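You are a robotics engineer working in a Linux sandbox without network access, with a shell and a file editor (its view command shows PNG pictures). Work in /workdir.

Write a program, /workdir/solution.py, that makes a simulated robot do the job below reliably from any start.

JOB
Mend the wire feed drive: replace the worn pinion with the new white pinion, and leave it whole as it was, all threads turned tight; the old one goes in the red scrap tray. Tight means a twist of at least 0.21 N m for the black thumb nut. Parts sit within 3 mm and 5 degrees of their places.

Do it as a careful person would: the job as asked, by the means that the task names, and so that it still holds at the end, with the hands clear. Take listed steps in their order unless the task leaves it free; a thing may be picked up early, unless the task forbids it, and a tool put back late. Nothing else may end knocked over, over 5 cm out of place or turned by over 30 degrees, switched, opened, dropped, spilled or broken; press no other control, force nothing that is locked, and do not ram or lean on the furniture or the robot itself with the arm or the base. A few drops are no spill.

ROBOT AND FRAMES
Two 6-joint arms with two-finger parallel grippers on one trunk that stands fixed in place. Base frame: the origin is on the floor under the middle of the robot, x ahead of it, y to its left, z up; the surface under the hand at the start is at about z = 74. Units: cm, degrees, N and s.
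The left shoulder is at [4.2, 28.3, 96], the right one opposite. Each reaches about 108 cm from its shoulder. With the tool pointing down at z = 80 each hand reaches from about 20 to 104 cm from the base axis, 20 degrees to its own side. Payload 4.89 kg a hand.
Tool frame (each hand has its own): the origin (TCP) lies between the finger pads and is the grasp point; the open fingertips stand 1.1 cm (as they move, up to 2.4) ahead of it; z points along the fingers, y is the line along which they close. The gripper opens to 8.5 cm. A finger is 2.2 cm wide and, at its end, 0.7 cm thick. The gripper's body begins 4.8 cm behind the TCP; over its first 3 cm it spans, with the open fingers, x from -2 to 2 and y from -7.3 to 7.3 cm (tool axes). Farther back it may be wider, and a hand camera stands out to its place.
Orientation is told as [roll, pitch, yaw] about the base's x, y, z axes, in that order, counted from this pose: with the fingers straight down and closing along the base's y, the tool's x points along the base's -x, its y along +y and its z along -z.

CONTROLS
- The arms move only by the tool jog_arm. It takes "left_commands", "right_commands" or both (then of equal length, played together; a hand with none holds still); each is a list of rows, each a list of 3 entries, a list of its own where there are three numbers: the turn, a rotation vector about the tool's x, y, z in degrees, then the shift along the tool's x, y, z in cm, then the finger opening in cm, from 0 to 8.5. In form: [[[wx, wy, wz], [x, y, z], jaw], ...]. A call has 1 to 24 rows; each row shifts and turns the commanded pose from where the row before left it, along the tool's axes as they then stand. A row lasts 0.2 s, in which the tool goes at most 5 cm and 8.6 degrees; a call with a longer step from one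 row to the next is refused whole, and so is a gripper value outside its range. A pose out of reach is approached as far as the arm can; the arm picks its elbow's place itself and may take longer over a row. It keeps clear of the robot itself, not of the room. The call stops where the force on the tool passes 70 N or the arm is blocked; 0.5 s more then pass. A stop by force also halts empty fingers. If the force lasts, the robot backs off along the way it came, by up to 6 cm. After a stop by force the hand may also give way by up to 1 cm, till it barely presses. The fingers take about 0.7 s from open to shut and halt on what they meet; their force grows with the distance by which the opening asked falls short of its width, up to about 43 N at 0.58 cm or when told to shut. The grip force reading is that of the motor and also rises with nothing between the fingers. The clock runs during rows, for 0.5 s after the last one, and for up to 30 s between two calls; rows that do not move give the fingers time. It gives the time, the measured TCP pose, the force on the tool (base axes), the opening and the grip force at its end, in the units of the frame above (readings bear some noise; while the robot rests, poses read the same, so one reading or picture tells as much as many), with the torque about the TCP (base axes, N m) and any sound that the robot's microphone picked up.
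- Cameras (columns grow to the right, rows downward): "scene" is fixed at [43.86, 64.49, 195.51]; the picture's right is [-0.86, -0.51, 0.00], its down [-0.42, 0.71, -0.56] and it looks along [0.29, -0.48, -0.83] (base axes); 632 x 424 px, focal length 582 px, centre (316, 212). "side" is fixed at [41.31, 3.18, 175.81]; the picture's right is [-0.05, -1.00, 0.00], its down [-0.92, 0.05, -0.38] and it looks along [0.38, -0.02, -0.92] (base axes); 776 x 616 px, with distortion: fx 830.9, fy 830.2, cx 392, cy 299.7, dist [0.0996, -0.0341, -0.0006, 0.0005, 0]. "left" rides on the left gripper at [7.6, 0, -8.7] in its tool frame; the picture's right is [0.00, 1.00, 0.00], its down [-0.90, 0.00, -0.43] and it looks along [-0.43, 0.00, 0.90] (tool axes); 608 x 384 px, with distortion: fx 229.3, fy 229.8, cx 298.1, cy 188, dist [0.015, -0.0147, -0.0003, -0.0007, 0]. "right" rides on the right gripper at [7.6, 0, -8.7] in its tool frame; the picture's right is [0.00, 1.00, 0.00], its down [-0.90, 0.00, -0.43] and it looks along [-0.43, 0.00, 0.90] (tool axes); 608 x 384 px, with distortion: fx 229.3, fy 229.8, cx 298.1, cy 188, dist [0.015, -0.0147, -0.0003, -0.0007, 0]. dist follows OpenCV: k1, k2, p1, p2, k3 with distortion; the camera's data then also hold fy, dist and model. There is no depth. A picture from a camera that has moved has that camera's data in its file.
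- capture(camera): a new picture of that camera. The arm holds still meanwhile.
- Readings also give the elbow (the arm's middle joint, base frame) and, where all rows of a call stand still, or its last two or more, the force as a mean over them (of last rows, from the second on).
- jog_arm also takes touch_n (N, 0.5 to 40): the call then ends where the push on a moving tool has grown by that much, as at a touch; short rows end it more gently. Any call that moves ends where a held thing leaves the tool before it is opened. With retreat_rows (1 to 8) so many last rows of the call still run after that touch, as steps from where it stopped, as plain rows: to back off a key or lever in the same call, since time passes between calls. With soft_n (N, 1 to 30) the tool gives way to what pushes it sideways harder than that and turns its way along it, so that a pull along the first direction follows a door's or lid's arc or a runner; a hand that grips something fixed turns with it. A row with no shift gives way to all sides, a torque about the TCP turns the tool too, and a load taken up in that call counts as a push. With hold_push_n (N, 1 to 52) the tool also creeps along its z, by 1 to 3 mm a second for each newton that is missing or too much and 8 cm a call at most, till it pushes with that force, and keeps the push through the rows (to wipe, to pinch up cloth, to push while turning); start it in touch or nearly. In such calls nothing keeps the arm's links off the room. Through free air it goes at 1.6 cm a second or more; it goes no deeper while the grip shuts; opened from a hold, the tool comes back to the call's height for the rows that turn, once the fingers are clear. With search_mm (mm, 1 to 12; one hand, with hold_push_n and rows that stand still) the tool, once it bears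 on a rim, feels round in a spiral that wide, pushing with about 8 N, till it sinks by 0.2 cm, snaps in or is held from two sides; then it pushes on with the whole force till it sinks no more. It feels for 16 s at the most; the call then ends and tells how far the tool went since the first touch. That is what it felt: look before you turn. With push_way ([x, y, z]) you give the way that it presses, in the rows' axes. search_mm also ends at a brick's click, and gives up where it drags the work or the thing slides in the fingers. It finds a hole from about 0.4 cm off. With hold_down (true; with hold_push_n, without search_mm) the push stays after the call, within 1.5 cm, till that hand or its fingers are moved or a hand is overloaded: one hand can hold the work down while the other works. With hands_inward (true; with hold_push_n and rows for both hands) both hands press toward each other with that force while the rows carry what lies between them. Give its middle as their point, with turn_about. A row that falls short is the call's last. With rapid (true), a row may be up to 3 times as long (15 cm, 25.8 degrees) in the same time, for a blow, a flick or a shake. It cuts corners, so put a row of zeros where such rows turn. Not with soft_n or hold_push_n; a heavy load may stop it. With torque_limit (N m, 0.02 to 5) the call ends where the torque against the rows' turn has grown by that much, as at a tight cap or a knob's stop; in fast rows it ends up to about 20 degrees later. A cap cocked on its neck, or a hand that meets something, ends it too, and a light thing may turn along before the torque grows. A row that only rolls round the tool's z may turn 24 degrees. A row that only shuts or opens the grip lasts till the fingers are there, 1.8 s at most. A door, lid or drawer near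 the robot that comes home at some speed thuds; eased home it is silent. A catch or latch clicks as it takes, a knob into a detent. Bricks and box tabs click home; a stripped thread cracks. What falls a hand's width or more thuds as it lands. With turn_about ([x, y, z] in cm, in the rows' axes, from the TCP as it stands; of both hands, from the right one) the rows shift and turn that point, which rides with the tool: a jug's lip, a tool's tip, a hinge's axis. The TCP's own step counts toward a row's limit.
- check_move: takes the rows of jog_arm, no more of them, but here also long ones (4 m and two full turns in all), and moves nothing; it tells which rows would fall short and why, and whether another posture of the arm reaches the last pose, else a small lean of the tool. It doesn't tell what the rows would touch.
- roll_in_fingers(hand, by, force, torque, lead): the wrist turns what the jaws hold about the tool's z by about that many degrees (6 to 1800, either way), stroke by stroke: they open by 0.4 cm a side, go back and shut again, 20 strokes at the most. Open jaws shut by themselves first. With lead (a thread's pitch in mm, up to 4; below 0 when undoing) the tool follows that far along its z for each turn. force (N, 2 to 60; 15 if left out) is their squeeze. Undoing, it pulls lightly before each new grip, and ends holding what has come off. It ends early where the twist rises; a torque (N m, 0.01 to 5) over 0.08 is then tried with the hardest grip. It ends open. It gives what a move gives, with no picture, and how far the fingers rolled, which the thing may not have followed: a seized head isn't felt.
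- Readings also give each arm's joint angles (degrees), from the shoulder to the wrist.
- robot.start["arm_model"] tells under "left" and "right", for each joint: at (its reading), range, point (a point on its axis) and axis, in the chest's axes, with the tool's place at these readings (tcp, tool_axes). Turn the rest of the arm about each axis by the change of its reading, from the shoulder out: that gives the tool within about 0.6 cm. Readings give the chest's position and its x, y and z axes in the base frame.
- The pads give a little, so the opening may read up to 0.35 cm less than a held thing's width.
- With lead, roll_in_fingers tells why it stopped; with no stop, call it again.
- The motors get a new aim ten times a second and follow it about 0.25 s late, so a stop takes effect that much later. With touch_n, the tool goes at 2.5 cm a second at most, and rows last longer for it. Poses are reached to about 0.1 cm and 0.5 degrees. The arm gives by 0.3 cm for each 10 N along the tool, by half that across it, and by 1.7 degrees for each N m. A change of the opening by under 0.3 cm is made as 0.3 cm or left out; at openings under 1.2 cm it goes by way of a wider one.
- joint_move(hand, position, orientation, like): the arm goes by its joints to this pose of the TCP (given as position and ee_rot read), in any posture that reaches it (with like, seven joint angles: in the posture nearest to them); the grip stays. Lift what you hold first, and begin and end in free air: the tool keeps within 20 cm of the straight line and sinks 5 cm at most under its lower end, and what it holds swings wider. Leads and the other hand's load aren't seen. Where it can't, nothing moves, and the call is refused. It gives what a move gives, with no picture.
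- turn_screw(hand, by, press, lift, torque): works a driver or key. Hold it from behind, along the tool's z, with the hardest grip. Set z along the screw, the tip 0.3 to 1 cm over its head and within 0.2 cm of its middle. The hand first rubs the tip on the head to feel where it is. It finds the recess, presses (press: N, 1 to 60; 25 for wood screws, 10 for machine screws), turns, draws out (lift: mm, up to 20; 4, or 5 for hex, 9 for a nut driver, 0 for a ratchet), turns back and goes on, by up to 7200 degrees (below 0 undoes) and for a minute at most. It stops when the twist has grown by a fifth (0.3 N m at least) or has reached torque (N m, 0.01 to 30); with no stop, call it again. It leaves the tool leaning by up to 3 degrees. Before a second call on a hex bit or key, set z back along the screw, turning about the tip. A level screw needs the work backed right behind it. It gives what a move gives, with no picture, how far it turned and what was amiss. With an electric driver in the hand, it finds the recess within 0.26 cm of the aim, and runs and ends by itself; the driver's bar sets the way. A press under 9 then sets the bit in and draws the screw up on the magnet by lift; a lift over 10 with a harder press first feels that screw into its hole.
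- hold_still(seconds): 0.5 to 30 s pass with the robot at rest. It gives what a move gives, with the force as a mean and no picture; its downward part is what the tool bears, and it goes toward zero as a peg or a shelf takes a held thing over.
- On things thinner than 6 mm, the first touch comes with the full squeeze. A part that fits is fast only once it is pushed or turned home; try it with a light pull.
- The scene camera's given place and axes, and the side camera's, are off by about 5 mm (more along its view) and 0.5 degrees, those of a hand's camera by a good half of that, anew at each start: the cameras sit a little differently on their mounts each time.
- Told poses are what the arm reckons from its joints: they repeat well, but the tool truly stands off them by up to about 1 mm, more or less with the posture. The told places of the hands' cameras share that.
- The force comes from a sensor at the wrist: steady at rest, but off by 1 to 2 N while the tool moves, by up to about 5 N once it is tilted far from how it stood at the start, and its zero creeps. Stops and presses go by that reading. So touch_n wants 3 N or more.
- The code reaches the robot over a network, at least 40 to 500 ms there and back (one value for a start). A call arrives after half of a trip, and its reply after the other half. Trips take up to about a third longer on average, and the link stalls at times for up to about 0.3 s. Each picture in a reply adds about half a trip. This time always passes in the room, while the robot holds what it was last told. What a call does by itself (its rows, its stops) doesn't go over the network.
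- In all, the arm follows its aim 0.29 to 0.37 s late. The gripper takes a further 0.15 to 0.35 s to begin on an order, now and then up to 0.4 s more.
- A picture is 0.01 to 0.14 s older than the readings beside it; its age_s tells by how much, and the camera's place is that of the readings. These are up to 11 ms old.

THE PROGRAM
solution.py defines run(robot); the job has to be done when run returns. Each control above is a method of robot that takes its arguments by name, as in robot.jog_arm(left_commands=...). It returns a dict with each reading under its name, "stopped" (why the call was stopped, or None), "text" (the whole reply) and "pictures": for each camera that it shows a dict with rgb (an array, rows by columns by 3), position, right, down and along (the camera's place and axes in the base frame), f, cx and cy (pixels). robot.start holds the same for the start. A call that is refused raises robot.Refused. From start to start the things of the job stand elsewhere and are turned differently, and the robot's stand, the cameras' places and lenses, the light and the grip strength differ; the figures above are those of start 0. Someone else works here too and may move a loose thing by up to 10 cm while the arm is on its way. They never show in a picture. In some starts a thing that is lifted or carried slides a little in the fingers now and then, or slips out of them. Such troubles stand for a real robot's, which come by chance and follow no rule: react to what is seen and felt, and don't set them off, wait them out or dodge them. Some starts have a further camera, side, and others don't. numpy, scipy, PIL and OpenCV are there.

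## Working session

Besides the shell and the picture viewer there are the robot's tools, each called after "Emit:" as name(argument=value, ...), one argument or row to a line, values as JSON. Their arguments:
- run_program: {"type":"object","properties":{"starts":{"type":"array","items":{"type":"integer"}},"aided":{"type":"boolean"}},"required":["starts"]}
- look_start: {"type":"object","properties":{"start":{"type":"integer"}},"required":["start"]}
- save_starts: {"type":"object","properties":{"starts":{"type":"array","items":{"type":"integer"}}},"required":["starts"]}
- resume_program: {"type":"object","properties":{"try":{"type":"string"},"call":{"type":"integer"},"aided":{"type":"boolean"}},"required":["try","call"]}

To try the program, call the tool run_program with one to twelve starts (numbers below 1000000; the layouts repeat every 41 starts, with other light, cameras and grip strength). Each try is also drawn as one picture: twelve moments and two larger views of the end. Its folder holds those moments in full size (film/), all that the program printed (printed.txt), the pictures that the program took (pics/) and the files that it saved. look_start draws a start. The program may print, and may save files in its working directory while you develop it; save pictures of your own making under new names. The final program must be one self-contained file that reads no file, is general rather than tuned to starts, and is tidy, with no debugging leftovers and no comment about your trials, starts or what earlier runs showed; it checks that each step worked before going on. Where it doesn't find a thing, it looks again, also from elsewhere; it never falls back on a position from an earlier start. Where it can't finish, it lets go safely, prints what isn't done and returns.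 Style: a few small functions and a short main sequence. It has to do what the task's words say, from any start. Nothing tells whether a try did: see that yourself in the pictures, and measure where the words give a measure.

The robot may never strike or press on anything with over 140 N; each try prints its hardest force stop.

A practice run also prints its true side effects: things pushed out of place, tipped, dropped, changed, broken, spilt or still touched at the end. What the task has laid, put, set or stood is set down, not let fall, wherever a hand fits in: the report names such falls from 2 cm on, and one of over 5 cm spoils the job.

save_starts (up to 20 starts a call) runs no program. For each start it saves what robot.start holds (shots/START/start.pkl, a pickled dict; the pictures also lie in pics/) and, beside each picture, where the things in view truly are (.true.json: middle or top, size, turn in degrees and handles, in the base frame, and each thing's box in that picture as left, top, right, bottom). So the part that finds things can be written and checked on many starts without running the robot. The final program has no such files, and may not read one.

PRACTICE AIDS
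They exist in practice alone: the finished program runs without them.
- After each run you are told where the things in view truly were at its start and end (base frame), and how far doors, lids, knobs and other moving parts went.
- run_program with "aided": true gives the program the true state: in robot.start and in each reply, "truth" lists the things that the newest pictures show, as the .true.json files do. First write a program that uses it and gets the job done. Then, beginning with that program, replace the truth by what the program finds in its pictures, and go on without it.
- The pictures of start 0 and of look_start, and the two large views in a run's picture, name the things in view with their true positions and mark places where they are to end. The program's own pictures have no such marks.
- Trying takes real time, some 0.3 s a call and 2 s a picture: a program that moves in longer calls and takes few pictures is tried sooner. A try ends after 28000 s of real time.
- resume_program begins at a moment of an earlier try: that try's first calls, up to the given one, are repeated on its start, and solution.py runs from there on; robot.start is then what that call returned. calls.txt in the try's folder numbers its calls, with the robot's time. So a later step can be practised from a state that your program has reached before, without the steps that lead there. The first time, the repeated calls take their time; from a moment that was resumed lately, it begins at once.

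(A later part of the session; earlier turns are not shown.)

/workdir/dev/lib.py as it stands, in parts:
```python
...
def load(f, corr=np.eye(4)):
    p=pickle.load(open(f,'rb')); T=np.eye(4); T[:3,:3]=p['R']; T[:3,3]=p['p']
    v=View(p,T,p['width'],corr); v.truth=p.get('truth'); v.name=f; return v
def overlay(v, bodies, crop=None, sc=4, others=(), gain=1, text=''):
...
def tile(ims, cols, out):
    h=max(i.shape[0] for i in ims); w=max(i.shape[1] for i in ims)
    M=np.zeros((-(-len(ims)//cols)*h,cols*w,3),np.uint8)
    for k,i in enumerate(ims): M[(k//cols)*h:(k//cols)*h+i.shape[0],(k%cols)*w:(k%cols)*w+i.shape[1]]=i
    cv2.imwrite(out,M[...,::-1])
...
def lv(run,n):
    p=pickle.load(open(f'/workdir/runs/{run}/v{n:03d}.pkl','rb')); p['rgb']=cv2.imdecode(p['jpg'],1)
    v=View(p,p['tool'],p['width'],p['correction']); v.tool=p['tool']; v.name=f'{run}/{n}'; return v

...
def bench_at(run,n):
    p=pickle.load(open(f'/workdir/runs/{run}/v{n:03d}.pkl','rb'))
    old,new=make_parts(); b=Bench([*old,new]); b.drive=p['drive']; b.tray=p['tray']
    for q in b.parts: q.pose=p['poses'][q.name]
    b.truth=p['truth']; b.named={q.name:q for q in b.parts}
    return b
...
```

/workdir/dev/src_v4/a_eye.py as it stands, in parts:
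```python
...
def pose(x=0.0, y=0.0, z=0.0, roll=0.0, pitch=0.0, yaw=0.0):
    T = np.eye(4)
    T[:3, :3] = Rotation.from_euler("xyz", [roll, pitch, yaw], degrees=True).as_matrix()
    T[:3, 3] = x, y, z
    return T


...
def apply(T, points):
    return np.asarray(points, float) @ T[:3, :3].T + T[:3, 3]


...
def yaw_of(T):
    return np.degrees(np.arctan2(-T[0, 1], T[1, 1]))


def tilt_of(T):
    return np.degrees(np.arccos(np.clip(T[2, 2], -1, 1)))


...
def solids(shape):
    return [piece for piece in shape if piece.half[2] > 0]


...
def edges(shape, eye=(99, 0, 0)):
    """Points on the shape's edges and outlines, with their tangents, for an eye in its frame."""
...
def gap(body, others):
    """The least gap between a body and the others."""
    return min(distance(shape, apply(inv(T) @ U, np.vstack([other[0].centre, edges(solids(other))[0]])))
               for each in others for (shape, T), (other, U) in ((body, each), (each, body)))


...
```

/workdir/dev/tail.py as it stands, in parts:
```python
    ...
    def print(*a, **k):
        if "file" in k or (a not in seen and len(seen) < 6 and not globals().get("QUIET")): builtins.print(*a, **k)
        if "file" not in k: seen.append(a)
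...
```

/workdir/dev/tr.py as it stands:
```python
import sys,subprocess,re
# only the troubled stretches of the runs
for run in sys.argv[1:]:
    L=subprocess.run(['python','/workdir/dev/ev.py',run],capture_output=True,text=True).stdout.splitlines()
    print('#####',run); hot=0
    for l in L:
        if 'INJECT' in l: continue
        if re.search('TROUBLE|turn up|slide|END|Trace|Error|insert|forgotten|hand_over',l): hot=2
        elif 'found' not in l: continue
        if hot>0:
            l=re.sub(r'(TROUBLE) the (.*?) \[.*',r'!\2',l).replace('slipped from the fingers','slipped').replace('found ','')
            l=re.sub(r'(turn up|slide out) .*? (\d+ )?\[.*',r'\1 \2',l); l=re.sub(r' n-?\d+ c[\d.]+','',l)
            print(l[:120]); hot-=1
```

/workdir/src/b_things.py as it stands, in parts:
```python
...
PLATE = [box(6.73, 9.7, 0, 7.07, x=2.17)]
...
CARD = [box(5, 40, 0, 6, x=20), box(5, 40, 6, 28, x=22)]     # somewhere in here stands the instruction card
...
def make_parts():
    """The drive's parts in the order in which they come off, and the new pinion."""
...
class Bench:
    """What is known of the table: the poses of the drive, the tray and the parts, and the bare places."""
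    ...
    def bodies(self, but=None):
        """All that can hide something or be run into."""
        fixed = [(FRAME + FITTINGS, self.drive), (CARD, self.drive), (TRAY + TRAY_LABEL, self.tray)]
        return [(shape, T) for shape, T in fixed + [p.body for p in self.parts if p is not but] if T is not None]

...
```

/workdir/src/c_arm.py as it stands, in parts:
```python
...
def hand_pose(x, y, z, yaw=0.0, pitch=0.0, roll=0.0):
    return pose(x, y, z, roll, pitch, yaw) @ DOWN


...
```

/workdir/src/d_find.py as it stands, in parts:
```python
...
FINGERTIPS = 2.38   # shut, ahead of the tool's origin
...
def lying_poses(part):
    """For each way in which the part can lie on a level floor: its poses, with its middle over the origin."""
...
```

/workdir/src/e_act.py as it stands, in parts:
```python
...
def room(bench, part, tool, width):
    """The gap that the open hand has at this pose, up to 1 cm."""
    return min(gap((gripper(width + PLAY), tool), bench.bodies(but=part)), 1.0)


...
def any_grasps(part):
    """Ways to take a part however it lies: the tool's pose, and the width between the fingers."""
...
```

Emit:
run_program(
  starts=[217,218,219,220,221,222,223,224],
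  aided=true,
)

```text
start 217: the program ran to its end; ended at 1432 s after 624 calls; force stops 0; side effects: none; picture: runs/024_start217/film.png
truly, at the start (base frame, cm): white pinion middle [74.7, 22.4, 74.9], turned -94.0 degrees; brass wire guide middle [74.9, 5.0, 83.1], turned -90.0 degrees; red bearing bar middle [72.0, 5.0, 84.9], turned -90.0 degrees; steel feed roller middle [72.0, 8.2, 83.1], turned -90.0 degrees; steel feed roller middle [72.0, 1.8, 83.1], turned -90.0 degrees; blue pinion cap middle [72.0, 5.0, 83.6], turned -90.0 degrees; black thumb nut middle [72.0, 8.2, 86.2], turned -90.0 degrees; black thumb nut middle [72.0, 1.8, 86.2], turned -90.0 degrees; worn pinion middle [72.0, 5.0, 82.0], turned -90.0 degrees; scrap top [75.0, -27.0, 74.4], turned -90.0 degrees; red scrap tray middle [75.0, -27.0, 75.5], turned -90.0 degrees; leaflet middle [100.2, 14.6, 87.3], turned -82.0 degrees
truly, at the end (base frame, cm): white pinion middle [72.0, 5.0, 82.0], turned -138.0 degrees; brass wire guide middle [74.8, 5.0, 83.1], turned -90.0 degrees; red bearing bar middle [72.0, 5.0, 84.9], turned -90.0 degrees; steel feed roller middle [72.0, 8.2, 83.1], turned 0.0 degrees; steel feed roller middle [72.0, 1.8, 83.1], turned -90.0 degrees; blue pinion cap middle [72.0, 5.0, 83.6], turned -90.0 degrees; black thumb nut middle [72.0, 8.2, 86.2], turned -129.0 degrees; black thumb nut middle [72.0, 1.8, 86.2], turned 86.0 degrees; worn pinion middle [74.8, -27.0, 75.3], turned -90.0 degrees; scrap top [75.0, -27.0, 74.4], turned -90.0 degrees; red scrap tray middle [75.0, -27.0, 75.5], turned -90.0 degrees; leaflet middle [100.2, 14.6, 87.3], turned -82.0 degrees
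the right thumb nut slipped from the fingers
the left thumb nut slipped from the fingers
the wire guide slipped from the fingers
the left feed roller slipped from the fingers
the left feed roller slipped from the fingers
the worn pinion slipped from the fingers

start 218: the program ran to its end; ended at 2124 s after 929 calls; force stops 0; side effects: none; picture: runs/024_start218/film.png
truly, at the start (base frame, cm): white pinion middle [88.6, 14.4, 74.9], turned 110.0 degrees; brass wire guide middle [79.8, 0.0, 83.1], turned -90.0 degrees; red bearing bar middle [77.0, 0.0, 84.9], turned -90.0 degrees; steel feed roller middle [77.0, 3.2, 83.1], turned -90.0 degrees; steel feed roller middle [77.0, -3.2, 83.1], turned -90.0 degrees; black thumb nut middle [77.0, 3.2, 86.2], turned -90.0 degrees; black thumb nut middle [77.0, -3.2, 86.2], turned -90.0 degrees; worn pinion middle [77.0, 0.0, 82.0], turned -90.0 degrees; scrap top [80.0, -32.0, 74.4], turned -90.0 degrees
truly, at the end (base frame, cm): white pinion middle [91.3, 22.7, 74.9], turned 108.0 degrees; brass wire guide middle [52.4, -4.0, 75.1], turned -90.0 degrees; red bearing bar middle [62.8, 2.2, 74.5], turned -94.0 degrees; steel feed roller middle [55.0, 12.0, 75.2], turned -91.0 degrees; steel feed roller middle [69.8, 4.9, 75.2], turned 43.0 degrees; black thumb nut middle [48.9, 3.9, 74.8], turned 44.0 degrees; black thumb nut middle [57.0, 3.9, 74.8], turned 44.0 degrees; worn pinion middle [59.0, -10.0, 74.9], turned -90.0 degrees; scrap top [80.0, -32.0, 74.4], turned -90.0 degrees
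the bearing bar slipped from the fingers
the right feed roller slipped from the fingers
the cap slipped from the fingers
the left hand did not find the cap
the right hand did not find the cap
the left hand did not find the cap

start 219: the program ran to its end; ended at 1372 s after 602 calls; force stops 0; side effects: none; picture: runs/024_start219/film.png
truly, at the start (base frame, cm): white pinion middle [68.4, 14.3, 74.9], turned 178.0 degrees; brass wire guide middle [74.8, 0.0, 83.1], turned -90.0 degrees; red bearing bar middle [72.0, 0.0, 84.9], turned -90.0 degrees; steel feed roller middle [72.0, 3.2, 83.1], turned -90.0 degrees; steel feed roller middle [72.0, -3.2, 83.1], turned -90.0 degrees; black thumb nut middle [72.0, 3.2, 86.2], turned -90.0 degrees; black thumb nut middle [72.0, -3.2, 86.2], turned -90.0 degrees; worn pinion middle [72.0, 0.0, 82.0], turned -90.0 degrees; scrap top [75.0, -32.0, 74.4], turned -90.0 degrees; red scrap tray middle [75.0, -32.0, 75.5], turned -90.0 degrees
truly, at the end (base frame, cm): white pinion middle [72.0, 0.0, 82.0], turned -42.0 degrees; brass wire guide middle [74.9, 0.0, 83.1], turned -90.0 degrees; red bearing bar middle [72.0, 0.0, 84.9], turned -90.0 degrees; steel feed roller middle [72.0, 3.2, 83.1], turned 90.0 degrees; steel feed roller middle [72.0, -3.2, 83.1], turned -82.0 degrees; black thumb nut middle [72.0, 3.2, 86.2], turned 118.0 degrees; black thumb nut middle [72.0, -3.2, 86.2], turned 25.0 degrees; worn pinion middle [74.7, -32.0, 75.3], turned -7.0 degrees; scrap top [75.0, -32.0, 74.4], turned -90.0 degrees; red scrap tray middle [75.0, -32.0, 75.5], turned -90.0 degrees
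the right feed roller slipped from the fingers
the left feed roller slipped from the fingers
the cap slipped from the fingers
the worn pinion slipped from the fingers
the left feed roller slipped from the fingers
the left feed roller slipped from the fingers

start 220: the program ran to its end; ended at 1177 s after 561 calls; force stops 0; side effects: none; picture: runs/024_start220/film.png
truly, at the start (base frame, cm): white pinion middle [78.5, -4.5, 74.9], turned -49.0 degrees; brass wire guide middle [74.9, 10.0, 83.1], turned -90.0 degrees; red bearing bar middle [72.0, 10.0, 84.9], turned -90.0 degrees; steel feed roller middle [72.0, 13.2, 83.1], turned -90.0 degrees; steel feed roller middle [72.0, 6.8, 83.1], turned -90.0 degrees; black thumb nut middle [72.0, 13.2, 86.2], turned -90.0 degrees; black thumb nut middle [72.0, 6.8, 86.2], turned -90.0 degrees; worn pinion middle [72.0, 10.0, 82.0], turned -90.0 degrees; scrap top [75.0, -22.0, 74.4], turned -90.0 degrees; red scrap tray middle [75.0, -22.0, 75.5], turned -90.0 degrees
truly, at the end (base frame, cm): white pinion middle [75.3, 7.0, 82.3], turned -42.0 degrees; brass wire guide middle [49.2, 22.0, 75.1], turned -90.0 degrees; red bearing bar middle [58.0, 24.1, 74.5], turned -90.0 degrees; steel feed roller middle [48.2, 6.0, 75.2], turned -90.0 degrees; steel feed roller middle [58.1, 8.0, 75.2], turned -30.0 degrees; blue pinion cap middle [54.1, 0.0, 74.6], turned -90.0 degrees; black thumb nut middle [44.1, 13.9, 74.8], turned 137.0 degrees; black thumb nut middle [52.1, 14.0, 74.8], turned 41.0 degrees; worn pinion middle [58.0, -8.0, 74.9], turned -90.0 degrees; scrap top [75.0, -22.0, 74.4], turned -90.0 degrees; red scrap tray middle [75.0, -22.0, 75.5], turned -90.0 degrees
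the right feed roller slipped from the fingers
the wire guide slipped from the fingers
the white pinion slipped from the fingers
the left hand did not get to [78.  5. 89.]
the left hand did not get to [78.  5. 89.]
the fingers met something over the white pinion

start 221: the program ran to its end; ended at 1401 s after 690 calls; force stops 0; side effects: none; picture: runs/024_start221/film.png
truly, at the start (base frame, cm): white pinion middle [71.8, 9.2, 74.9], turned -124.0 degrees; brass wire guide middle [84.9, 5.0, 83.1], turned -90.0 degrees; red bearing bar middle [82.0, 5.0, 84.9], turned -90.0 degrees; steel feed roller middle [82.0, 8.2, 83.1], turned -90.0 degrees; steel feed roller middle [82.0, 1.8, 83.1], turned -90.0 degrees; black thumb nut middle [82.0, 8.2, 86.2], turned -90.0 degrees; black thumb nut middle [82.0, 1.8, 86.2], turned -90.0 degrees; worn pinion middle [82.0, 5.0, 82.0], turned -90.0 degrees; scrap top [85.0, -27.0, 74.4], turned -90.0 degrees
truly, at the end (base frame, cm): white pinion middle [82.0, 4.9, 82.0], turned -65.0 degrees; brass wire guide middle [84.8, 5.0, 83.1], turned -90.0 degrees; red bearing bar middle [82.0, 5.0, 84.9], turned -90.0 degrees; steel feed roller middle [82.0, 8.2, 83.1], turned 0.0 degrees; steel feed roller middle [82.0, 1.8, 83.1], turned -90.0 degrees; black thumb nut middle [82.0, 8.2, 86.2], turned 64.0 degrees; black thumb nut middle [82.0, 1.8, 86.2], turned 121.0 degrees; worn pinion middle [84.8, -26.9, 75.3], turned -89.0 degrees; scrap top [85.0, -27.0, 74.4], turned -90.0 degrees
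the bearing bar slipped from the fingers
the wire guide slipped from the fingers
the wire guide slipped from the fingers
the left feed roller slipped from the fingers
the bearing bar slipped from the fingers
the left thumb nut slipped from the fingers

start 222: the program ran to its end; ended at 1546 s after 737 calls; force stops 0; side effects: none; picture: runs/024_start222/film.png
truly, at the start (base frame, cm): white pinion middle [62.1, 35.7, 74.9], turned -162.0 degrees; brass wire guide middle [69.8, 10.0, 83.1], turned -90.0 degrees; red bearing bar middle [67.0, 10.0, 84.9], turned -90.0 degrees; steel feed roller middle [67.0, 13.2, 83.1], turned -90.0 degrees; steel feed roller middle [67.0, 6.8, 83.1], turned -90.0 degrees; black thumb nut middle [67.0, 13.2, 86.2], turned -90.0 degrees; black thumb nut middle [67.0, 6.8, 86.2], turned -90.0 degrees; worn pinion middle [67.0, 10.0, 82.0], turned -90.0 degrees; scrap top [70.0, -22.0, 74.4], turned -90.0 degrees; red scrap tray middle [70.0, -22.0, 75.5], turned -90.0 degrees
truly, at the end (base frame, cm): white pinion middle [67.0, 10.0, 82.0], turned -18.0 degrees; brass wire guide middle [69.8, 10.0, 83.1], turned -90.0 degrees; red bearing bar middle [67.0, 10.0, 84.9], turned -90.0 degrees; steel feed roller middle [67.0, 13.2, 83.1], turned 156.0 degrees; steel feed roller middle [67.0, 6.8, 83.1], turned -90.0 degrees; black thumb nut middle [67.0, 13.2, 86.2], turned 106.0 degrees; black thumb nut middle [67.0, 6.8, 86.2], turned 122.0 degrees; worn pinion middle [70.0, -22.0, 75.3], turned -91.0 degrees; scrap top [70.1, -22.1, 74.4], turned -91.0 degrees; red scrap tray middle [70.1, -22.1, 75.5], turned -91.0 degrees
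the left feed roller slipped from the fingers
the cap slipped from the fingers
the white pinion slipped from the fingers
the fingers met something over the cap
the cap slipped from the fingers
the left feed roller slipped from the fingers

start 223: the program ran to its end; ended at 1270 s after 577 calls; force stops 0; side effects: none; picture: runs/024_start223/film.png
truly, at the start (base frame, cm): white pinion middle [89.6, 36.4, 74.9], turned 41.0 degrees; brass wire guide middle [84.9, 10.0, 83.1], turned -90.0 degrees; red bearing bar middle [82.0, 10.0, 84.9], turned -90.0 degrees; steel feed roller middle [82.0, 13.2, 83.1], turned -90.0 degrees; steel feed roller middle [82.0, 6.8, 83.1], turned -90.0 degrees; black thumb nut middle [82.0, 13.2, 86.2], turned -90.0 degrees; black thumb nut middle [82.0, 6.8, 86.2], turned -90.0 degrees; worn pinion middle [82.0, 10.0, 82.0], turned -90.0 degrees; scrap top [85.0, -22.0, 74.4], turned -90.0 degrees
truly, at the end (base frame, cm): white pinion middle [82.0, 10.0, 82.0], turned 6.0 degrees; brass wire guide middle [84.9, 10.0, 83.1], turned -90.0 degrees; red bearing bar middle [82.0, 10.0, 84.9], turned 90.0 degrees; steel feed roller middle [82.0, 13.2, 83.1], turned -90.0 degrees; steel feed roller middle [82.0, 6.8, 83.1], turned -90.0 degrees; black thumb nut middle [82.0, 13.2, 86.2], turned 119.0 degrees; black thumb nut middle [82.0, 6.8, 86.2], turned 116.0 degrees; worn pinion middle [84.8, -22.1, 75.3], turned -90.0 degrees; scrap top [85.0, -22.0, 74.4], turned -90.0 degrees
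the fingers missed the wire guide
the bearing bar slipped from the fingers
the bearing bar slipped from the fingers

start 224: the program ran to its end; ended at 2264 s after 1260 calls; force stops 0; side effects: none; picture: runs/024_start224/film.png
truly, at the start (base frame, cm): white pinion middle [86.6, 31.8, 74.9], turned -11.0 degrees; brass wire guide middle [79.9, 15.0, 83.1], turned -90.0 degrees; red bearing bar middle [77.0, 15.0, 84.9], turned -90.0 degrees; steel feed roller middle [77.0, 18.2, 83.1], turned -90.0 degrees; steel feed roller middle [77.0, 11.8, 83.1], turned -90.0 degrees; black thumb nut middle [77.0, 18.2, 86.2], turned -90.0 degrees; black thumb nut middle [77.0, 11.8, 86.2], turned -90.0 degrees; worn pinion middle [77.0, 15.0, 82.0], turned -90.0 degrees; scrap top [80.0, -17.0, 74.4], turned -90.0 degrees; red scrap tray middle [80.0, -17.0, 75.5], turned -90.0 degrees
truly, at the end (base frame, cm): white pinion middle [86.6, 31.8, 74.9], turned -11.0 degrees; brass wire guide middle [50.3, 9.0, 75.1], turned -90.0 degrees; red bearing bar middle [57.1, 19.0, 74.5], turned -90.0 degrees; steel feed roller middle [61.1, 7.0, 75.2], turned -90.0 degrees; steel feed roller middle [53.1, 31.1, 75.2], turned -90.0 degrees; blue pinion cap middle [72.3, 19.6, 81.6], turned -90.0 degrees; black thumb nut middle [67.0, 18.5, 74.8], turned 96.0 degrees; black thumb nut middle [70.0, 16.4, 74.8], turned 84.0 degrees; worn pinion middle [77.0, 15.0, 82.0], turned -90.0 degrees; scrap top [80.0, -17.0, 74.4], turned -90.0 degrees; red scrap tray middle [80.0, -17.0, 75.5], turned -90.0 degrees
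the right thumb nut slipped from the fingers
the left thumb nut slipped from the fingers
the cap slipped from the fingers
the left hand did not find the cap
the right hand did not find the cap
the left hand did not find the cap
```

```bash
cd /workdir; python dev/tr.py 024_start218 024_start220 024_start224 | awk '{k=substr($0,index($0,$3)); if(k!=p)print; p=k}' | cut -c1-120 | head -150; tail -12 runs/024_start218/log.txt | cut -c1-160
```

```text
##### 024_start218
335 v17 !bearing bar slipped
358 v21 bearing bar (-12.8,2.9,0.0) tilt 0 s214 f0.74 | true (-12.8,2.9,0.5) 0
385 v22 !right feed roller slipped
398 forgotten bearing bar
398 v24 right feed roller (-7.2,4.9,0.0) tilt 0 s129 f0.67 | true (-7.2,4.9,1.2) 0
521 v31 !cap slipped
568 v43 !left hand did not find the cap
571 == hand_over ['cap']
621 v56 !right hand did not find the cap
669 v68 !left hand did not find the cap
672 == hand_over ['cap']
687 v71 cap (-4.5,4.6,7.0) tilt 0 s56 f0.83 | true (-4.5,4.5,7.6) 0
690 turn up 14 
704 v72 !cap slipped
732 v76 cap (-0.6,11.0,-0.0) tilt 0 s20 f0.60 | true (-0.5,11.2,0.6) 0
810 v85 !fingers missed the white pinion
828 v89 white pinion (13.7,22.7,0.0) tilt 0 s60 f0.72 | true (13.6,22.8,0.9) 0
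834 slide out 
870 v94 white pinion (13.7,22.7,1.9) tilt 180 s23 f0.53 | true (13.9,22.8,0.9) 0
875 slide out 
912 v99 white pinion (13.1,22.7,1.4) tilt 90 s15 f0.46 | true (14.1,22.8,0.9) 0
918 slide out 
1101 v132 !left hand did not find the white pinion
1109 == hand_over ['white pinion']
1124 v135 white pinion (12.8,22.5,1.4) tilt 90 s25 f0.66 | true (14.2,22.8,0.9) 0
1129 v136 !right hand does not reach the white pinion
1148 v138 white pinion (13.3,22.7,1.4) tilt 90 s18 f0.55 | true (14.2,22.8,0.9) 0
1153 slide out 
1174 v141 white pinion (13.2,22.5,1.4) tilt 90 s13 f0.46 | true (14.2,22.8,0.9) 0
1180 slide out 
1202 v144 white pinion (13.2,22.6,1.4) tilt 90 s15 f0.49 | true (14.2,22.8,0.9) 0
1207 slide out 
1229 v147 white pinion (13.3,22.7,1.4) tilt 90 s19 f0.56 | true (14.2,22.8,0.9) 0
1234 slide out 
1419 v180 !left hand did not find the white pinion
1427 == hand_over ['white pinion']
1441 v183 white pinion (12.8,22.5,1.4) tilt 90 s25 f0.66 | true (14.2,22.8,0.9) 0
1446 v184 !right hand does not reach the white pinion
1465 v186 white pinion (13.3,22.7,1.4) tilt 90 s15 f0.52 | true (14.2,22.8,0.9) 0
1470 slide out 
1492 v189 white pinion (13.3,22.7,1.4) tilt 90 s18 f0.56 | true (14.2,22.8,0.9) 0
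1497 slide out 
1519 v192 white pinion (13.2,22.5,1.4) tilt 90 s13 f0.46 | true (14.2,22.8,0.9) 0
1524 slide out 
1546 v195 white pinion (13.2,22.7,1.4) tilt 90 s16 f0.50 | true (14.2,22.8,0.9) 0
1551 slide out 
1717 v226 white pinion (3.9,-6.7,9.1) tilt 139 s6 f0.42 | true (-18.0,-10.0,0.9) 0
1726 turn up 237 
1735 v227 !fingers met something over the white pinion
1762 v233 white pinion (13.4,22.6,1.6) tilt 114 s15 f0.45 | true (14.2,22.8,0.9) 0
1768 slide out 
1790 v236 white pinion (13.2,22.7,1.4) tilt 90 s15 f0.49 | true (14.2,22.8,0.9) 0
1795 slide out 
1817 v239 white pinion (13.3,22.7,1.4) tilt 90 s19 f0.55 | true (14.2,22.8,0.9) 0
1822 slide out 
1844 v242 white pinion (13.3,22.7,1.4) tilt 90 s10 f0.46 | true (14.2,22.8,0.9) 0
1849 slide out 
2068 v281 !left hand did not find the white pinion
2077 == hand_over ['white pinion']
2092 v284 white pinion (4.9,-6.3,9.1) tilt 57 s1 f0.54 | true (-18.0,-10.0,0.9) 0
2101 turn up 146 
2113 v285 !fingers missed the white pinion
2123 END 9
##### 024_start220
342 v20 !right feed roller slipped
353 v22 right feed roller (-4.5,-2.9,7.0) tilt 0 s170 f0.78 | true (-4.5,-3.0,8.2) 0
369 turn up 4 
400 v26 right feed roller (-13.9,-2.0,0.0) tilt 0 s214 f0.77 | true (-14.0,-2.0,1.2) 0
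459 v30 !wire guide slipped
472 v32 wire guide (-22.2,12.0,0.0) tilt 0 s156 f0.86 | true (-22.9,12.0,1.1) 0
578 v43 !white pinion slipped
589 v45 white pinion (3.7,-2.2,8.7) tilt 114 s42 f0.72 | true (3.2,-3.1,8.3) 114
602 turn up 239 
607 v46 !left hand did not get to
613 v48 white pinion (3.8,-2.3,8.7) tilt 114 s36 f0.72 | true (3.2,-3.1,8.3) 114
623 turn up 281 
628 v49 !left hand did not get to
634 v51 white pinion (3.8,-2.3,8.7) tilt 114 s28 f0.71 | true (3.2,-3.1,8.3) 114
644 turn up 301 
649 v52 !fingers met something over the white pinion
656 v54 white pinion (3.7,-2.3,8.7) tilt 113 s37 f0.70 | true (3.2,-3.1,8.3) 114
666 turn up 309 
672 v55 !fingers met something over the white pinion
717 v67 white pinion (3.8,-2.3,8.7) tilt 114 s35 f0.72 | true (3.2,-3.1,8.3) 114
726 turn up 325 
731 v68 !left hand did not get to
737 v70 white pinion (3.9,-2.4,8.7) tilt 114 s26 f0.71 | true (3.2,-3.1,8.3) 114
748 turn up 346 
753 v71 !fingers met something over the white pinion
760 v73 white pinion (3.8,-2.3,8.7) tilt 114 s35 f0.63 | true (3.2,-3.1,8.3) 114
771 turn up 343 
778 v74 !fingers met something over the white pinion
788 v76 white pinion (3.8,-2.3,8.7) tilt 114 s36 f0.73 | true (3.2,-3.1,8.3) 114
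797 turn up 355 
803 v77 !fingers met something over the white pinion
810 v79 white pinion (3.8,-2.3,8.7) tilt 114 s26 f0.70 | true (3.2,-3.1,8.3) 114
821 turn up 364 
825 v80 !left hand did not get to
877 v94 white pinion (3.8,-2.3,8.7) tilt 113 s35 f0.69 | true (3.2,-3.1,8.3) 114
889 turn up 380 
895 v95 !fingers met something over the white pinion
902 v97 white pinion (3.8,-2.3,8.7) tilt 114 s35 f0.71 | true (3.2,-3.1,8.3) 114
913 turn up 383 
920 v98 !fingers met something over the white pinion
929 v100 white pinion (3.8,-2.3,8.7) tilt 114 s27 f0.71 | true (3.2,-3.1,8.3) 114
941 turn up 382 
949 v101 !fingers met something over the white pinion
957 v103 white pinion (3.8,-2.3,8.7) tilt 114 s36 f0.66 | true (3.2,-3.1,8.3) 114
970 turn up 393 
976 v104 !fingers met something over the white pinion
983 v106 white pinion (3.8,-2.3,8.7) tilt 114 s35 f0.73 | true (3.2,-3.1,8.3) 114
996 turn up 402 
1000 v107 !left hand did not get to
1046 v119 white pinion (3.8,-2.3,8.7) tilt 114 s27 f0.71 | true (3.2,-3.1,8.3) 114
1056 turn up 417 
1061 v120 !fingers met something over the white pinion
1068 v122 white pinion (3.7,-2.3,8.7) tilt 113 s38 f0.71 | true (3.2,-3.1,8.3) 114
1078 turn up 416 
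1086 v123 !fingers met something over the white pinion
1095 v125 white pinion (3.8,-2.3,8.7) tilt 114 s36 f0.71 | true (3.2,-3.1,8.3) 114
1106 turn up 412 
1116 v126 !fingers met something over the white pinion
1126 v128 white pinion (3.8,-2.3,8.7) tilt 114 s25 f0.69 | true (3.2,-3.1,8.3) 114
1136 turn up 422 
1144 v129 !fingers met something over the white pinion
1152 v131 white pinion (3.7,-2.3,8.7) tilt 114 s38 f0.67 | true (3.2,-3.1,8.3) 114
1163 turn up 431 
1168 v132 !fingers met something over the white pinion
1177 END 9
##### 024_start224
165 v11 !right thumb nut slipped
177 v13 right thumb nut (-7.0,1.4,-0.0) tilt 0 s59 f0.71 | true (-7.1,1.5,0.7) 0
289 v14 !left thumb nut slipped
302 v16 left thumb nut (-10.0,3.5,0.0) tilt 0 s71 f0.85 | true (-10.1,3.6,0.7) 0
489 v29 !cap slipped
538 v41 !left hand did not find the cap
540 == hand_over ['cap']
588 v56 !right hand did not find the cap
632 v66 !left hand did not find the cap
634 == hand_over ['cap']
677 v79 !right hand did not find the cap
720 v89 !left hand did not find the cap
723 == hand_over ['cap']
766 v102 !right hand did not find the cap
814 v114 !left hand did not find the cap
817 == hand_over ['cap']
864 v129 !right hand did not find the cap
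913 v141 !left hand did not find the cap
915 == hand_over ['cap']
2101.1       . r [61.    0.05 99.41  0.   -0.1  -0.2 ] w 8.5 F [-0.6, 0.2, -1.8] T 0.0   
2101.1 view 285
2101.1 turn up white pinion 146 [ 82.51  -6.92  84.73   0.    30.   -90.36] 2.87 [  0.   0.   0.  30.   0. -90.]
2106.7       . r [ 82.5   -9.7   89.45  -0.3   29.9  -90.8 ] w 3.99 F [-0.7, -1.1, -0.9] T -0.03   
2111.5       . r [ 82.56  -6.99  84.77  -0.2   29.8  -90.1 ] w 3.99 F [1.6, -2.2, 0.3] T -0.04 {'touch_n': 8}  
2113.2       . r [ 82.48  -6.94  84.71   0.    29.9  -90.  ] w 0.0 F [-0.9, -1.0, -1.1] T -0.07   
2113.2 TROUBLE the fingers missed the white pinion [  5.48  -6.87  10.71  -0.    29.9  -89.88]
2114.8       . r [ 82.48  -6.91  84.82   0.    29.9  -90.  ] w 1.12 F [-2.8, -0.2, 1.2] T -0.07   
2116.6       . r [ 82.47  -6.93  91.36   0.    29.8  -90.  ] w 1.08 F [-1.1, -0.6, -1.0] T -0.09   
2120.4       . r [ 50.56 -23.96 113.48   0.1   -0.2   -0.2 ] w 1.08 F [-0.2, 1.0, -2.0] T 0.0   
2123.8       . l [ 53.93  14.98 110.28   0.     0.     0.  ] w 8.5 F [0.4, 0.0, -1.3] T 0.02   
2123.8 END 9
```

```bash
cd /workdir; grep -h "INJECT" runs/024_start224/log.txt runs/024_start218/log.txt runs/024_start220/log.txt; grep -A8 "slide out" runs/024_start218/log.txt | head -9 | cut -c1-150; cd dev; cat > t22.py <<'E'
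from lib import *
ims=[]
for run,n in (('024_start224',31),('024_start224',32),('024_start218',88),('024_start218',89)):
    b=bench_at(run,n); v=lv(run,n)
    ims.append(overlay(v,[(PLATE,b.drive)] if '224' in run else [(CARD,b.drive)],None,1,gain=1.2,text=str(n)))
tile(ims,2,'/workdir/v/a.png')
E
python t22.py
```

```text
 165.3 INJECT right thumb nut [-4.48 -1.57 12.05]
 289.4 INJECT left thumb nut [-12.57   3.61   4.48]
 489.9 INJECT cap [-6.62  6.65  8.96]
 335.3 INJECT bearing bar [-4.71 -2.04 13.05]
 385.2 INJECT right feed roller [-7.58  2.04  8.12]
 521.3 INJECT cap [-5.22  5.15  9.01]
 704.0 INJECT cap [-7.83  7.85  7.4 ]
 342.8 INJECT right feed roller [-4.93 -2.88  9.07]
 459.5 INJECT wire guide [-22.05  11.91   4.58]
 578.2 INJECT white pinion [ 1.84 -3.81 13.73]
 834.3 slide out white pinion [ 89.92  22.66  78.14   0.   -20.     0.  ] [-27.68  -0.69]
 840.1       . l [ 85.84  22.7   89.29   0.   -20.1    0.  ] w 0.0 F [0.4, -0.3, -1.3] T 0.06   
 845.8       . l [ 88.19  22.68  82.79   0.   -20.1    0.  ] w 0.0 F [0.6, 0.1, -1.0] T 0.03 {'touch_n': 5}  
 850.5       . l [ 89.87  22.66  78.43   0.   -20.1    0.  ] w 0.0 F [0.7, 0.0, -0.6] T 0.03 {'touch_n': 5} stopped in row 18 (left hand): the force o
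 855.0       . l [ 86.1   22.57  76.64   0.   -21.     0.  ] w 0.0 F [7.4, 1.0, 9.7] T 0.03 {'hold_push_n': 7}  
 856.6       . l [ 84.7   22.56  78.63  -0.1  -20.1    0.  ] w 0.0 F [0.8, 0.2, -1.9] T 0.02   
 858.2       . l [ 85.06  22.59  79.53   0.   -20.7    0.  ] w 0.0 F [0.3, -0.1, -1.4] T 0.02   
 858.2 == put_on ['white pinion']
 861.1       . l [79.04 27.49 91.5  -0.   -0.1  -0.1 ] w 8.5 F [0.2, 0.0, -0.2] T 0.02   
```

View /workdir/v/a.png

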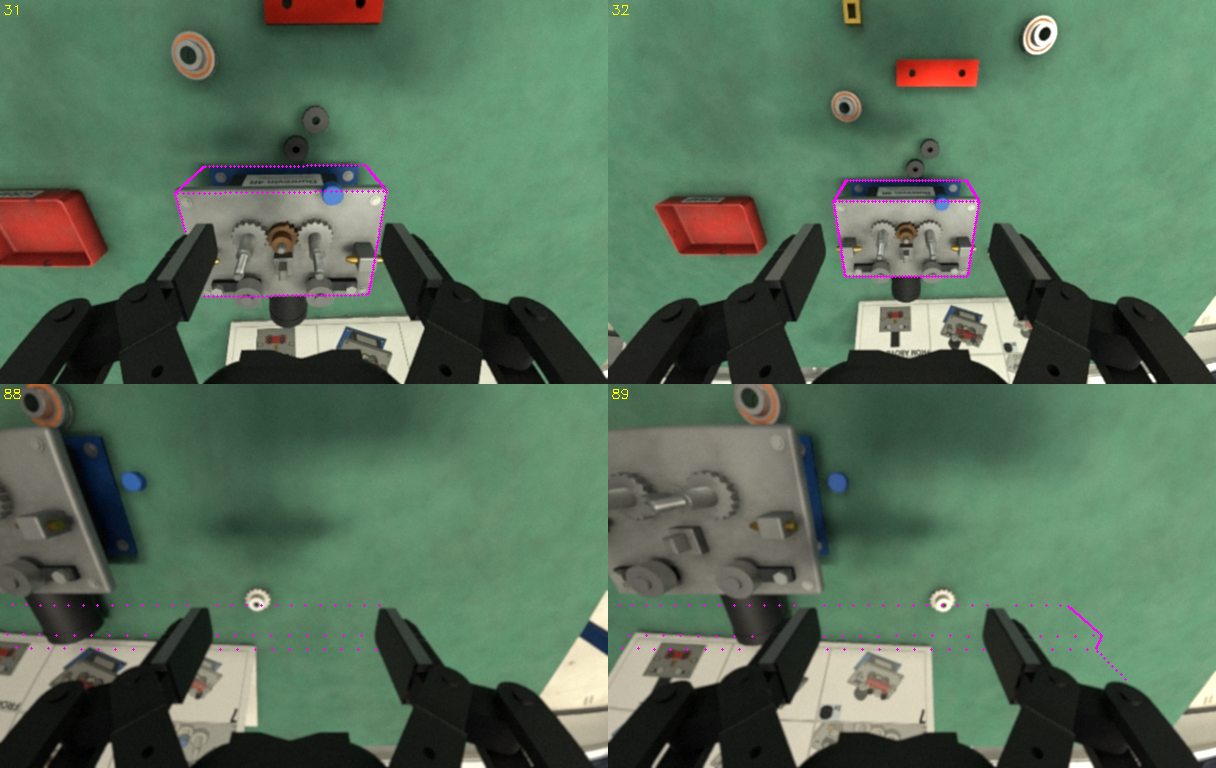

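```bash
cd /workdir; python - <<'E'
import glob,json,numpy as np
rows=[]
for d in sorted(glob.glob('shots/*'),key=lambda s:int(s.split('/')[1])):
    th={}
    for f in glob.glob(d+'/**/*.true.json',recursive=True):
        j=json.load(open(f)); j=j['things'] if isinstance(j,dict) else j
        for t in j: th[t['name']]=t
    if 'leaflet' in th and 'red bearing bar' in th:
        l=th['leaflet']; c=np.array(th['red bearing bar']['centre']); w=th.get('white pinion')
        rows.append((*(np.array(l['centre'])-c)[:2],l['yaw'],*((np.array(w['centre'])-c)[:2] if w else (np.nan,np.nan)),c[0],c[1])); last=l
print(last); R=np.array(rows); np.set_printoptions(precision=1,suppress=True,linewidth=150); print(len(R)); print(np.nanmin(R,0),np.nanmax(R,0)); print(R[:14])
E
```

```text
Traceback (most recent call last):
  File "<stdin>", line 11, in <module>
NameError: name 'last' is not defined. Did you mean: 'list'?
```

```bash
cd /workdir; ls shots | wc -l; ls shots/1 shots/1/pics; grep -l leaflet -r shots --include=*.true.json | wc -l; f=$(ls shots/1/pics/*scene.true.json); head -c 600 $f; python - <<'E'
import pickle,glob,numpy as np
np.set_printoptions(precision=1,suppress=True,linewidth=150)
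seen={}
for r in sorted(glob.glob('runs/0[12]*')):
    for f in sorted(glob.glob(r+'/v0[0-2]*.pkl')):
        p=pickle.load(open(f,'rb'))
        l=[t for t in p.get('truth') or [] if t['name']=='leaflet']
        if l and p.get('drive') is not None:
            k=int(r.split('start')[1])%41
            if k not in seen: seen[k]=1; print(k,np.array(l[0]['centre'])-p['drive'][:3,3],l[0]['yaw'],l[0].get('size'),f)
            break
E
```

```text
40
shots/1:
pics
start.pkl

shots/1/pics:
000_left.json
000_left.png
000_left.true.json
000_right.json
000_right.png
000_right.true.json
000_scene.json
000_scene.png
000_scene.true.json
000_side.json
000_side.png
000_side.true.json
0
{"time_s": 0.0, "things": [{"name": "white pinion", "centre": [77.1, 12.6, 74.9], "size": [3.0, 3.0, 1.9], "yaw": 11.0, "tilt": 0, "foot_top_z": [74.0, 75.9], "box": [234, 174, 247, 188]}, {"name": "brass wire guide", "centre": [74.8, -5.0, 83.1], "size": [1.8, 3.5, 2.3], "yaw": -90.0, "tilt": 0, "foot_top_z": [82.0, 84.3], "box": [266, 196, 282, 213]}, {"name": "red bearing bar", "centre": [72.0, -5.0, 84.9], "size": [10.4, 3.0, 1.0], "yaw": -90.0, "tilt": 0, "foot_top_z": [84.4, 85.4], "box": [236, 189, 279, 228]}, {"name": "steel feed roller", "centre": [72.0, -1.8, 83.1], "size": [4.0, 3.83 [31.9  5.5 13.2] -102.0 [42.0, 19.3, 26.5] runs/013_start44/v010.pkl
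17 [28.8  9.3 13.3] -90.0 [42.0, 19.3, 26.5] runs/015_start17/v016.pkl
28 [28.4  3.5 13.3] -91.0 [42.0, 19.3, 26.5] runs/015_start28/v013.pkl
9 [29.1  2.6 13.3] -102.0 [42.0, 19.3, 26.5] runs/015_start9/v014.pkl
23 [30.   9.  13.3] -72.0 [42.0, 19.3, 26.5] runs/016_start105/v021.pkl
29 [30.2 -0.6 13.3] -82.0 [42.0, 19.3, 26.5] runs/016_start111/v007.pkl
11 [31.7 -4.3 13.3] -85.0 [42.0, 19.3, 26.5] runs/016_start93/v007.pkl
15 [28.3  6.4 13.3] -87.0 [42.0, 19.3, 26.5] runs/016_start97/v007.pkl
24 [31.6  4.6 13.3] -83.0 [42.0, 19.3, 26.5] runs/017_start106/v022.pkl
25 [30.2  5.6 13.2] -90.0 [42.0, 19.3, 26.5] runs/017_start107/v007.pkl
32 [ 31.3 -13.3  13.3] -93.0 [42.0, 19.3, 26.5] runs/017_start114/v007.pkl
36 [28.1 -8.3 13.3] -94.0 [42.0, 19.3, 26.5] runs/017_start118/v007.pkl
13 [30.1  0.2 13.4] -93.0 [42.0, 19.3, 26.5] runs/017_start95/v007.pkl
37 [32.4  1.7 13.4] -91.0 [42.0, 19.3, 26.5] runs/019_start201/v007.pkl
0 [34.2  6.9 13.2] -90.0 [42.0, 19.3, 26.5] runs/019_start205/v026.pkl
2 [33.2 11.7 13.3] -89.0 [42.0, 19.3, 26.5] runs/019_start207/v018.pkl
6 [ 27.1 -10.4  13.2] -98.0 [42.0, 19.3, 26.5] runs/023_start211/v007.pkl
8 [32.1  2.5 13.3] -103.0 [42.0, 19.3, 26.5] runs/023_start213/v007.pkl
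12 [28.1  9.7 13.3] -82.0 [42.0, 19.3, 26.5] runs/024_start217/v012.pkl
14 [35.4 -1.3 13.3] -87.0 [42.0, 19.3, 26.5] runs/024_start219/v007.pkl
16 [32.3 11.3 13.3] -101.0 [42.0, 19.3, 26.5] runs/024_start221/v020.pkl
18 [28.1  6.9 13.2] -92.0 [42.0, 19.3, 26.5] runs/024_start223/v018.pkl
19 [31.7 11.5 13.2] -88.0 [42.0, 19.3, 26.5] runs/024_start224/v012.pkl
```

```bash
cd /workdir; for r in runs/01[3-9]* runs/02[34]*; do [ -f $r/log.txt ] && awk -v r=$(basename $r) '/INJECT/{inj=1;next} /TROUBLE.*slipped/{ if(!inj){ s=$0; sub(/.*TROUBLE the /,"",s); sub(/slipped from the fingers/,"",s); print r, s}; inj=0}' $r/log.txt; done | tr -s ' ' | cut -c1-75
```

```text
013_start43 bearing bar [-10.97 10.88 7.2 -0.2 -0.4 90.09]
013_start43 left thumb nut [-10.57 3.42 16.39 -0. -0.2 -0.01]
013_start44 left thumb nut [-10.77 -0.64 12.89 0. 0.2 62.47]
013_start44 cap [-13.97 -10.06 6.33 0.2 -0.1 90.07]
015_start17 right feed roller [-14.36 -1.28 9.04 -0.3 -20.6 36.52]
015_start17 cap [-9.9 7.88 16.45 -0.1 0. 90.02]
015_start9 wire guide [-24.03 23.65 7.02 0.1 -0.2 56.49]
015_start9 right thumb nut [-27.79 -5.01 7.04 -0.2 -11. 90.79]
018_start42 wire guide [-16.46 16.92 7.49 0.5 0.1 -0.47]
018_start44 wire guide [-21.88 -6.49 7.53 -0.1 0.1 0.04]
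019_start206 left feed roller [-13.06 -2.84 8.32 0.3 0.2 89.68]
023_start209 worn pinion [-0.04 0.04 13.73 0.2 0.4 90.39]
023_start211 right thumb nut [-12.87 1.34 7.1 0.1 0.1 49. ]
023_start211 bearing bar [-19.88 2.72 7.02 0.1 -0.1 89.6 ]
023_start213 right feed roller [ 0.04 -3.25 17.37 0. -0.1 89.78]
023_start213 right feed roller [ 0.07 -3.22 16.22 0.2 -0.2 89.98]
023_start213 right thumb nut [-5.69 -1.19 10.84 0.1 0. -0.02]
```

```bash
cd /workdir/dev; cat > t23.py <<'E'
from lib import *
import lib,random,warnings,time
warnings.simplefilter('ignore')
from multiprocessing import Pool
def grasps2(part):
    up = part.pose[:3, 2]
    first = np.degrees(np.arctan2(up[1], up[0])) if abs(up[2]) < 0.95 else yaw_of(part.pose)
    centre = apply(part.pose, part.shape[0].centre)
    for turn, shallow in product(range(0,180,30), (0,1)):
        yaw=(first+turn+90)%180-90
        heading = pose(*centre, yaw=yaw)
        points = apply(inv(heading) @ part.pose, edges(solids(part.shape))[0])
        floor = points[:,2].max()-0.9 if shallow else max(points[:,2].min()+0.2,-1)
        top=points[points[:,2]>floor] if shallow else points
        low,high=top.min(0),top.max(0)
        if (high-low)[1]<6:
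            yield (turn%90>0 and (abs(up[2])<.95 or len(part.turns)<3),shallow), heading@hand_pose((low+high)[0]/2*shallow,(low+high)[1]/2,floor)@pose(z=-FINGERTIPS),(high-low)[1]
def one(seed):
    random.seed(seed); old,new=make_parts(); b=Bench(old); b.drive=pose(z=74)
    k=random.choice([0,1,3,4,5,6,7,7]); p=old[k]
    for q in old[k+1:]: q.pose=b.drive@q.seat
    while 1:
        T=random.choice(random.choice(list(lying_poses(p)))); x,y=random.uniform(-4.3,5),random.uniform(-8,8)
        p.pose=pose(x,y,74+7.1)@T
        if gap(p.body,b.bodies(but=p))>-0.02: break
    t0=time.time()
    a=max(room(b,p,t,w) for t,w in any_grasps(p)); dt=time.time()-t0
    G=[(kind,room(b,p,t,w),room(b,p,t,w-.5)) for kind,t,w in grasps2(p)]
    f=lambda c,i: max([g[i] for g in G if c(g[0])],default=-9)
    return p.name,x,y,tilt_of(p.pose),a,f(lambda k:not k[1],1),f(lambda k:not k[0],1),f(lambda k:True,1),f(lambda k:True,2),dt
with Pool(2) as P: R=P.map(one,range(120))
A=np.array([r[1:] for r in R]); np.set_printoptions(precision=2)
for nm,m in (('front',A[:,0]<0),('rear',A[:,0]>=0)):
    print(nm,m.sum(),'old / +yaws / +shallow / both / both+narrow:',(np.maximum(A[m,3:8],A[m,3:4])>-0.05).mean(0),A[:,-1].mean())
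for r in R:
    if max(r[4:9])<-0.05: print(r[0],np.array(r[1:9]))
E
time python t23.py
```

```text
front 91 old / +yaws / +shallow / both / both+narrow: [0.84 0.88 0.92 0.93 0.93] 0.36805156071980794
rear 29 old / +yaws / +shallow / both / both+narrow: [0.48 0.52 0.76 0.76 0.79] 0.36805156071980794
worn pinion [ -1.89   0.18 180.    -0.05  -0.18  -0.18  -0.18  -0.25]
left thumb nut [ -0.64   6.54 180.    -0.41  -0.43  -0.38  -0.38  -0.38]
right thumb nut [-0.47  7.49  0.   -0.4  -0.42 -0.4  -0.4  -0.33]
left thumb nut [ 3.56 -3.38 90.   -0.43 -0.43 -0.43 -0.43 -0.41]
right thumb nut [ -3.03   0.57 180.    -0.2   -0.2   -0.15  -0.15  -0.15]
left thumb nut [ 4.38 -2.82 90.   -0.35 -0.35 -0.08 -0.08 -0.1 ]
left thumb nut [ 3.29  3.18 90.   -0.59 -0.46 -0.49 -0.46 -0.49]
right thumb nut [ -0.72  -7.51 180.    -0.29  -0.42  -0.27  -0.27  -0.29]
left thumb nut [ 3.32  2.8   0.   -0.5  -0.5  -0.5  -0.5  -0.44]
right thumb nut [  3.34   5.07 180.    -0.44  -0.46  -0.46  -0.46  -0.46]
left thumb nut [ 3.14 -4.52  0.   -0.47 -0.63 -0.58 -0.58 -0.39]
right thumb nut [-0.66 -7.89  0.   -0.17 -0.28 -0.28 -0.28 -0.28]
real	0m41.637s
user	1m21.823s
sys	0m0.044s
```

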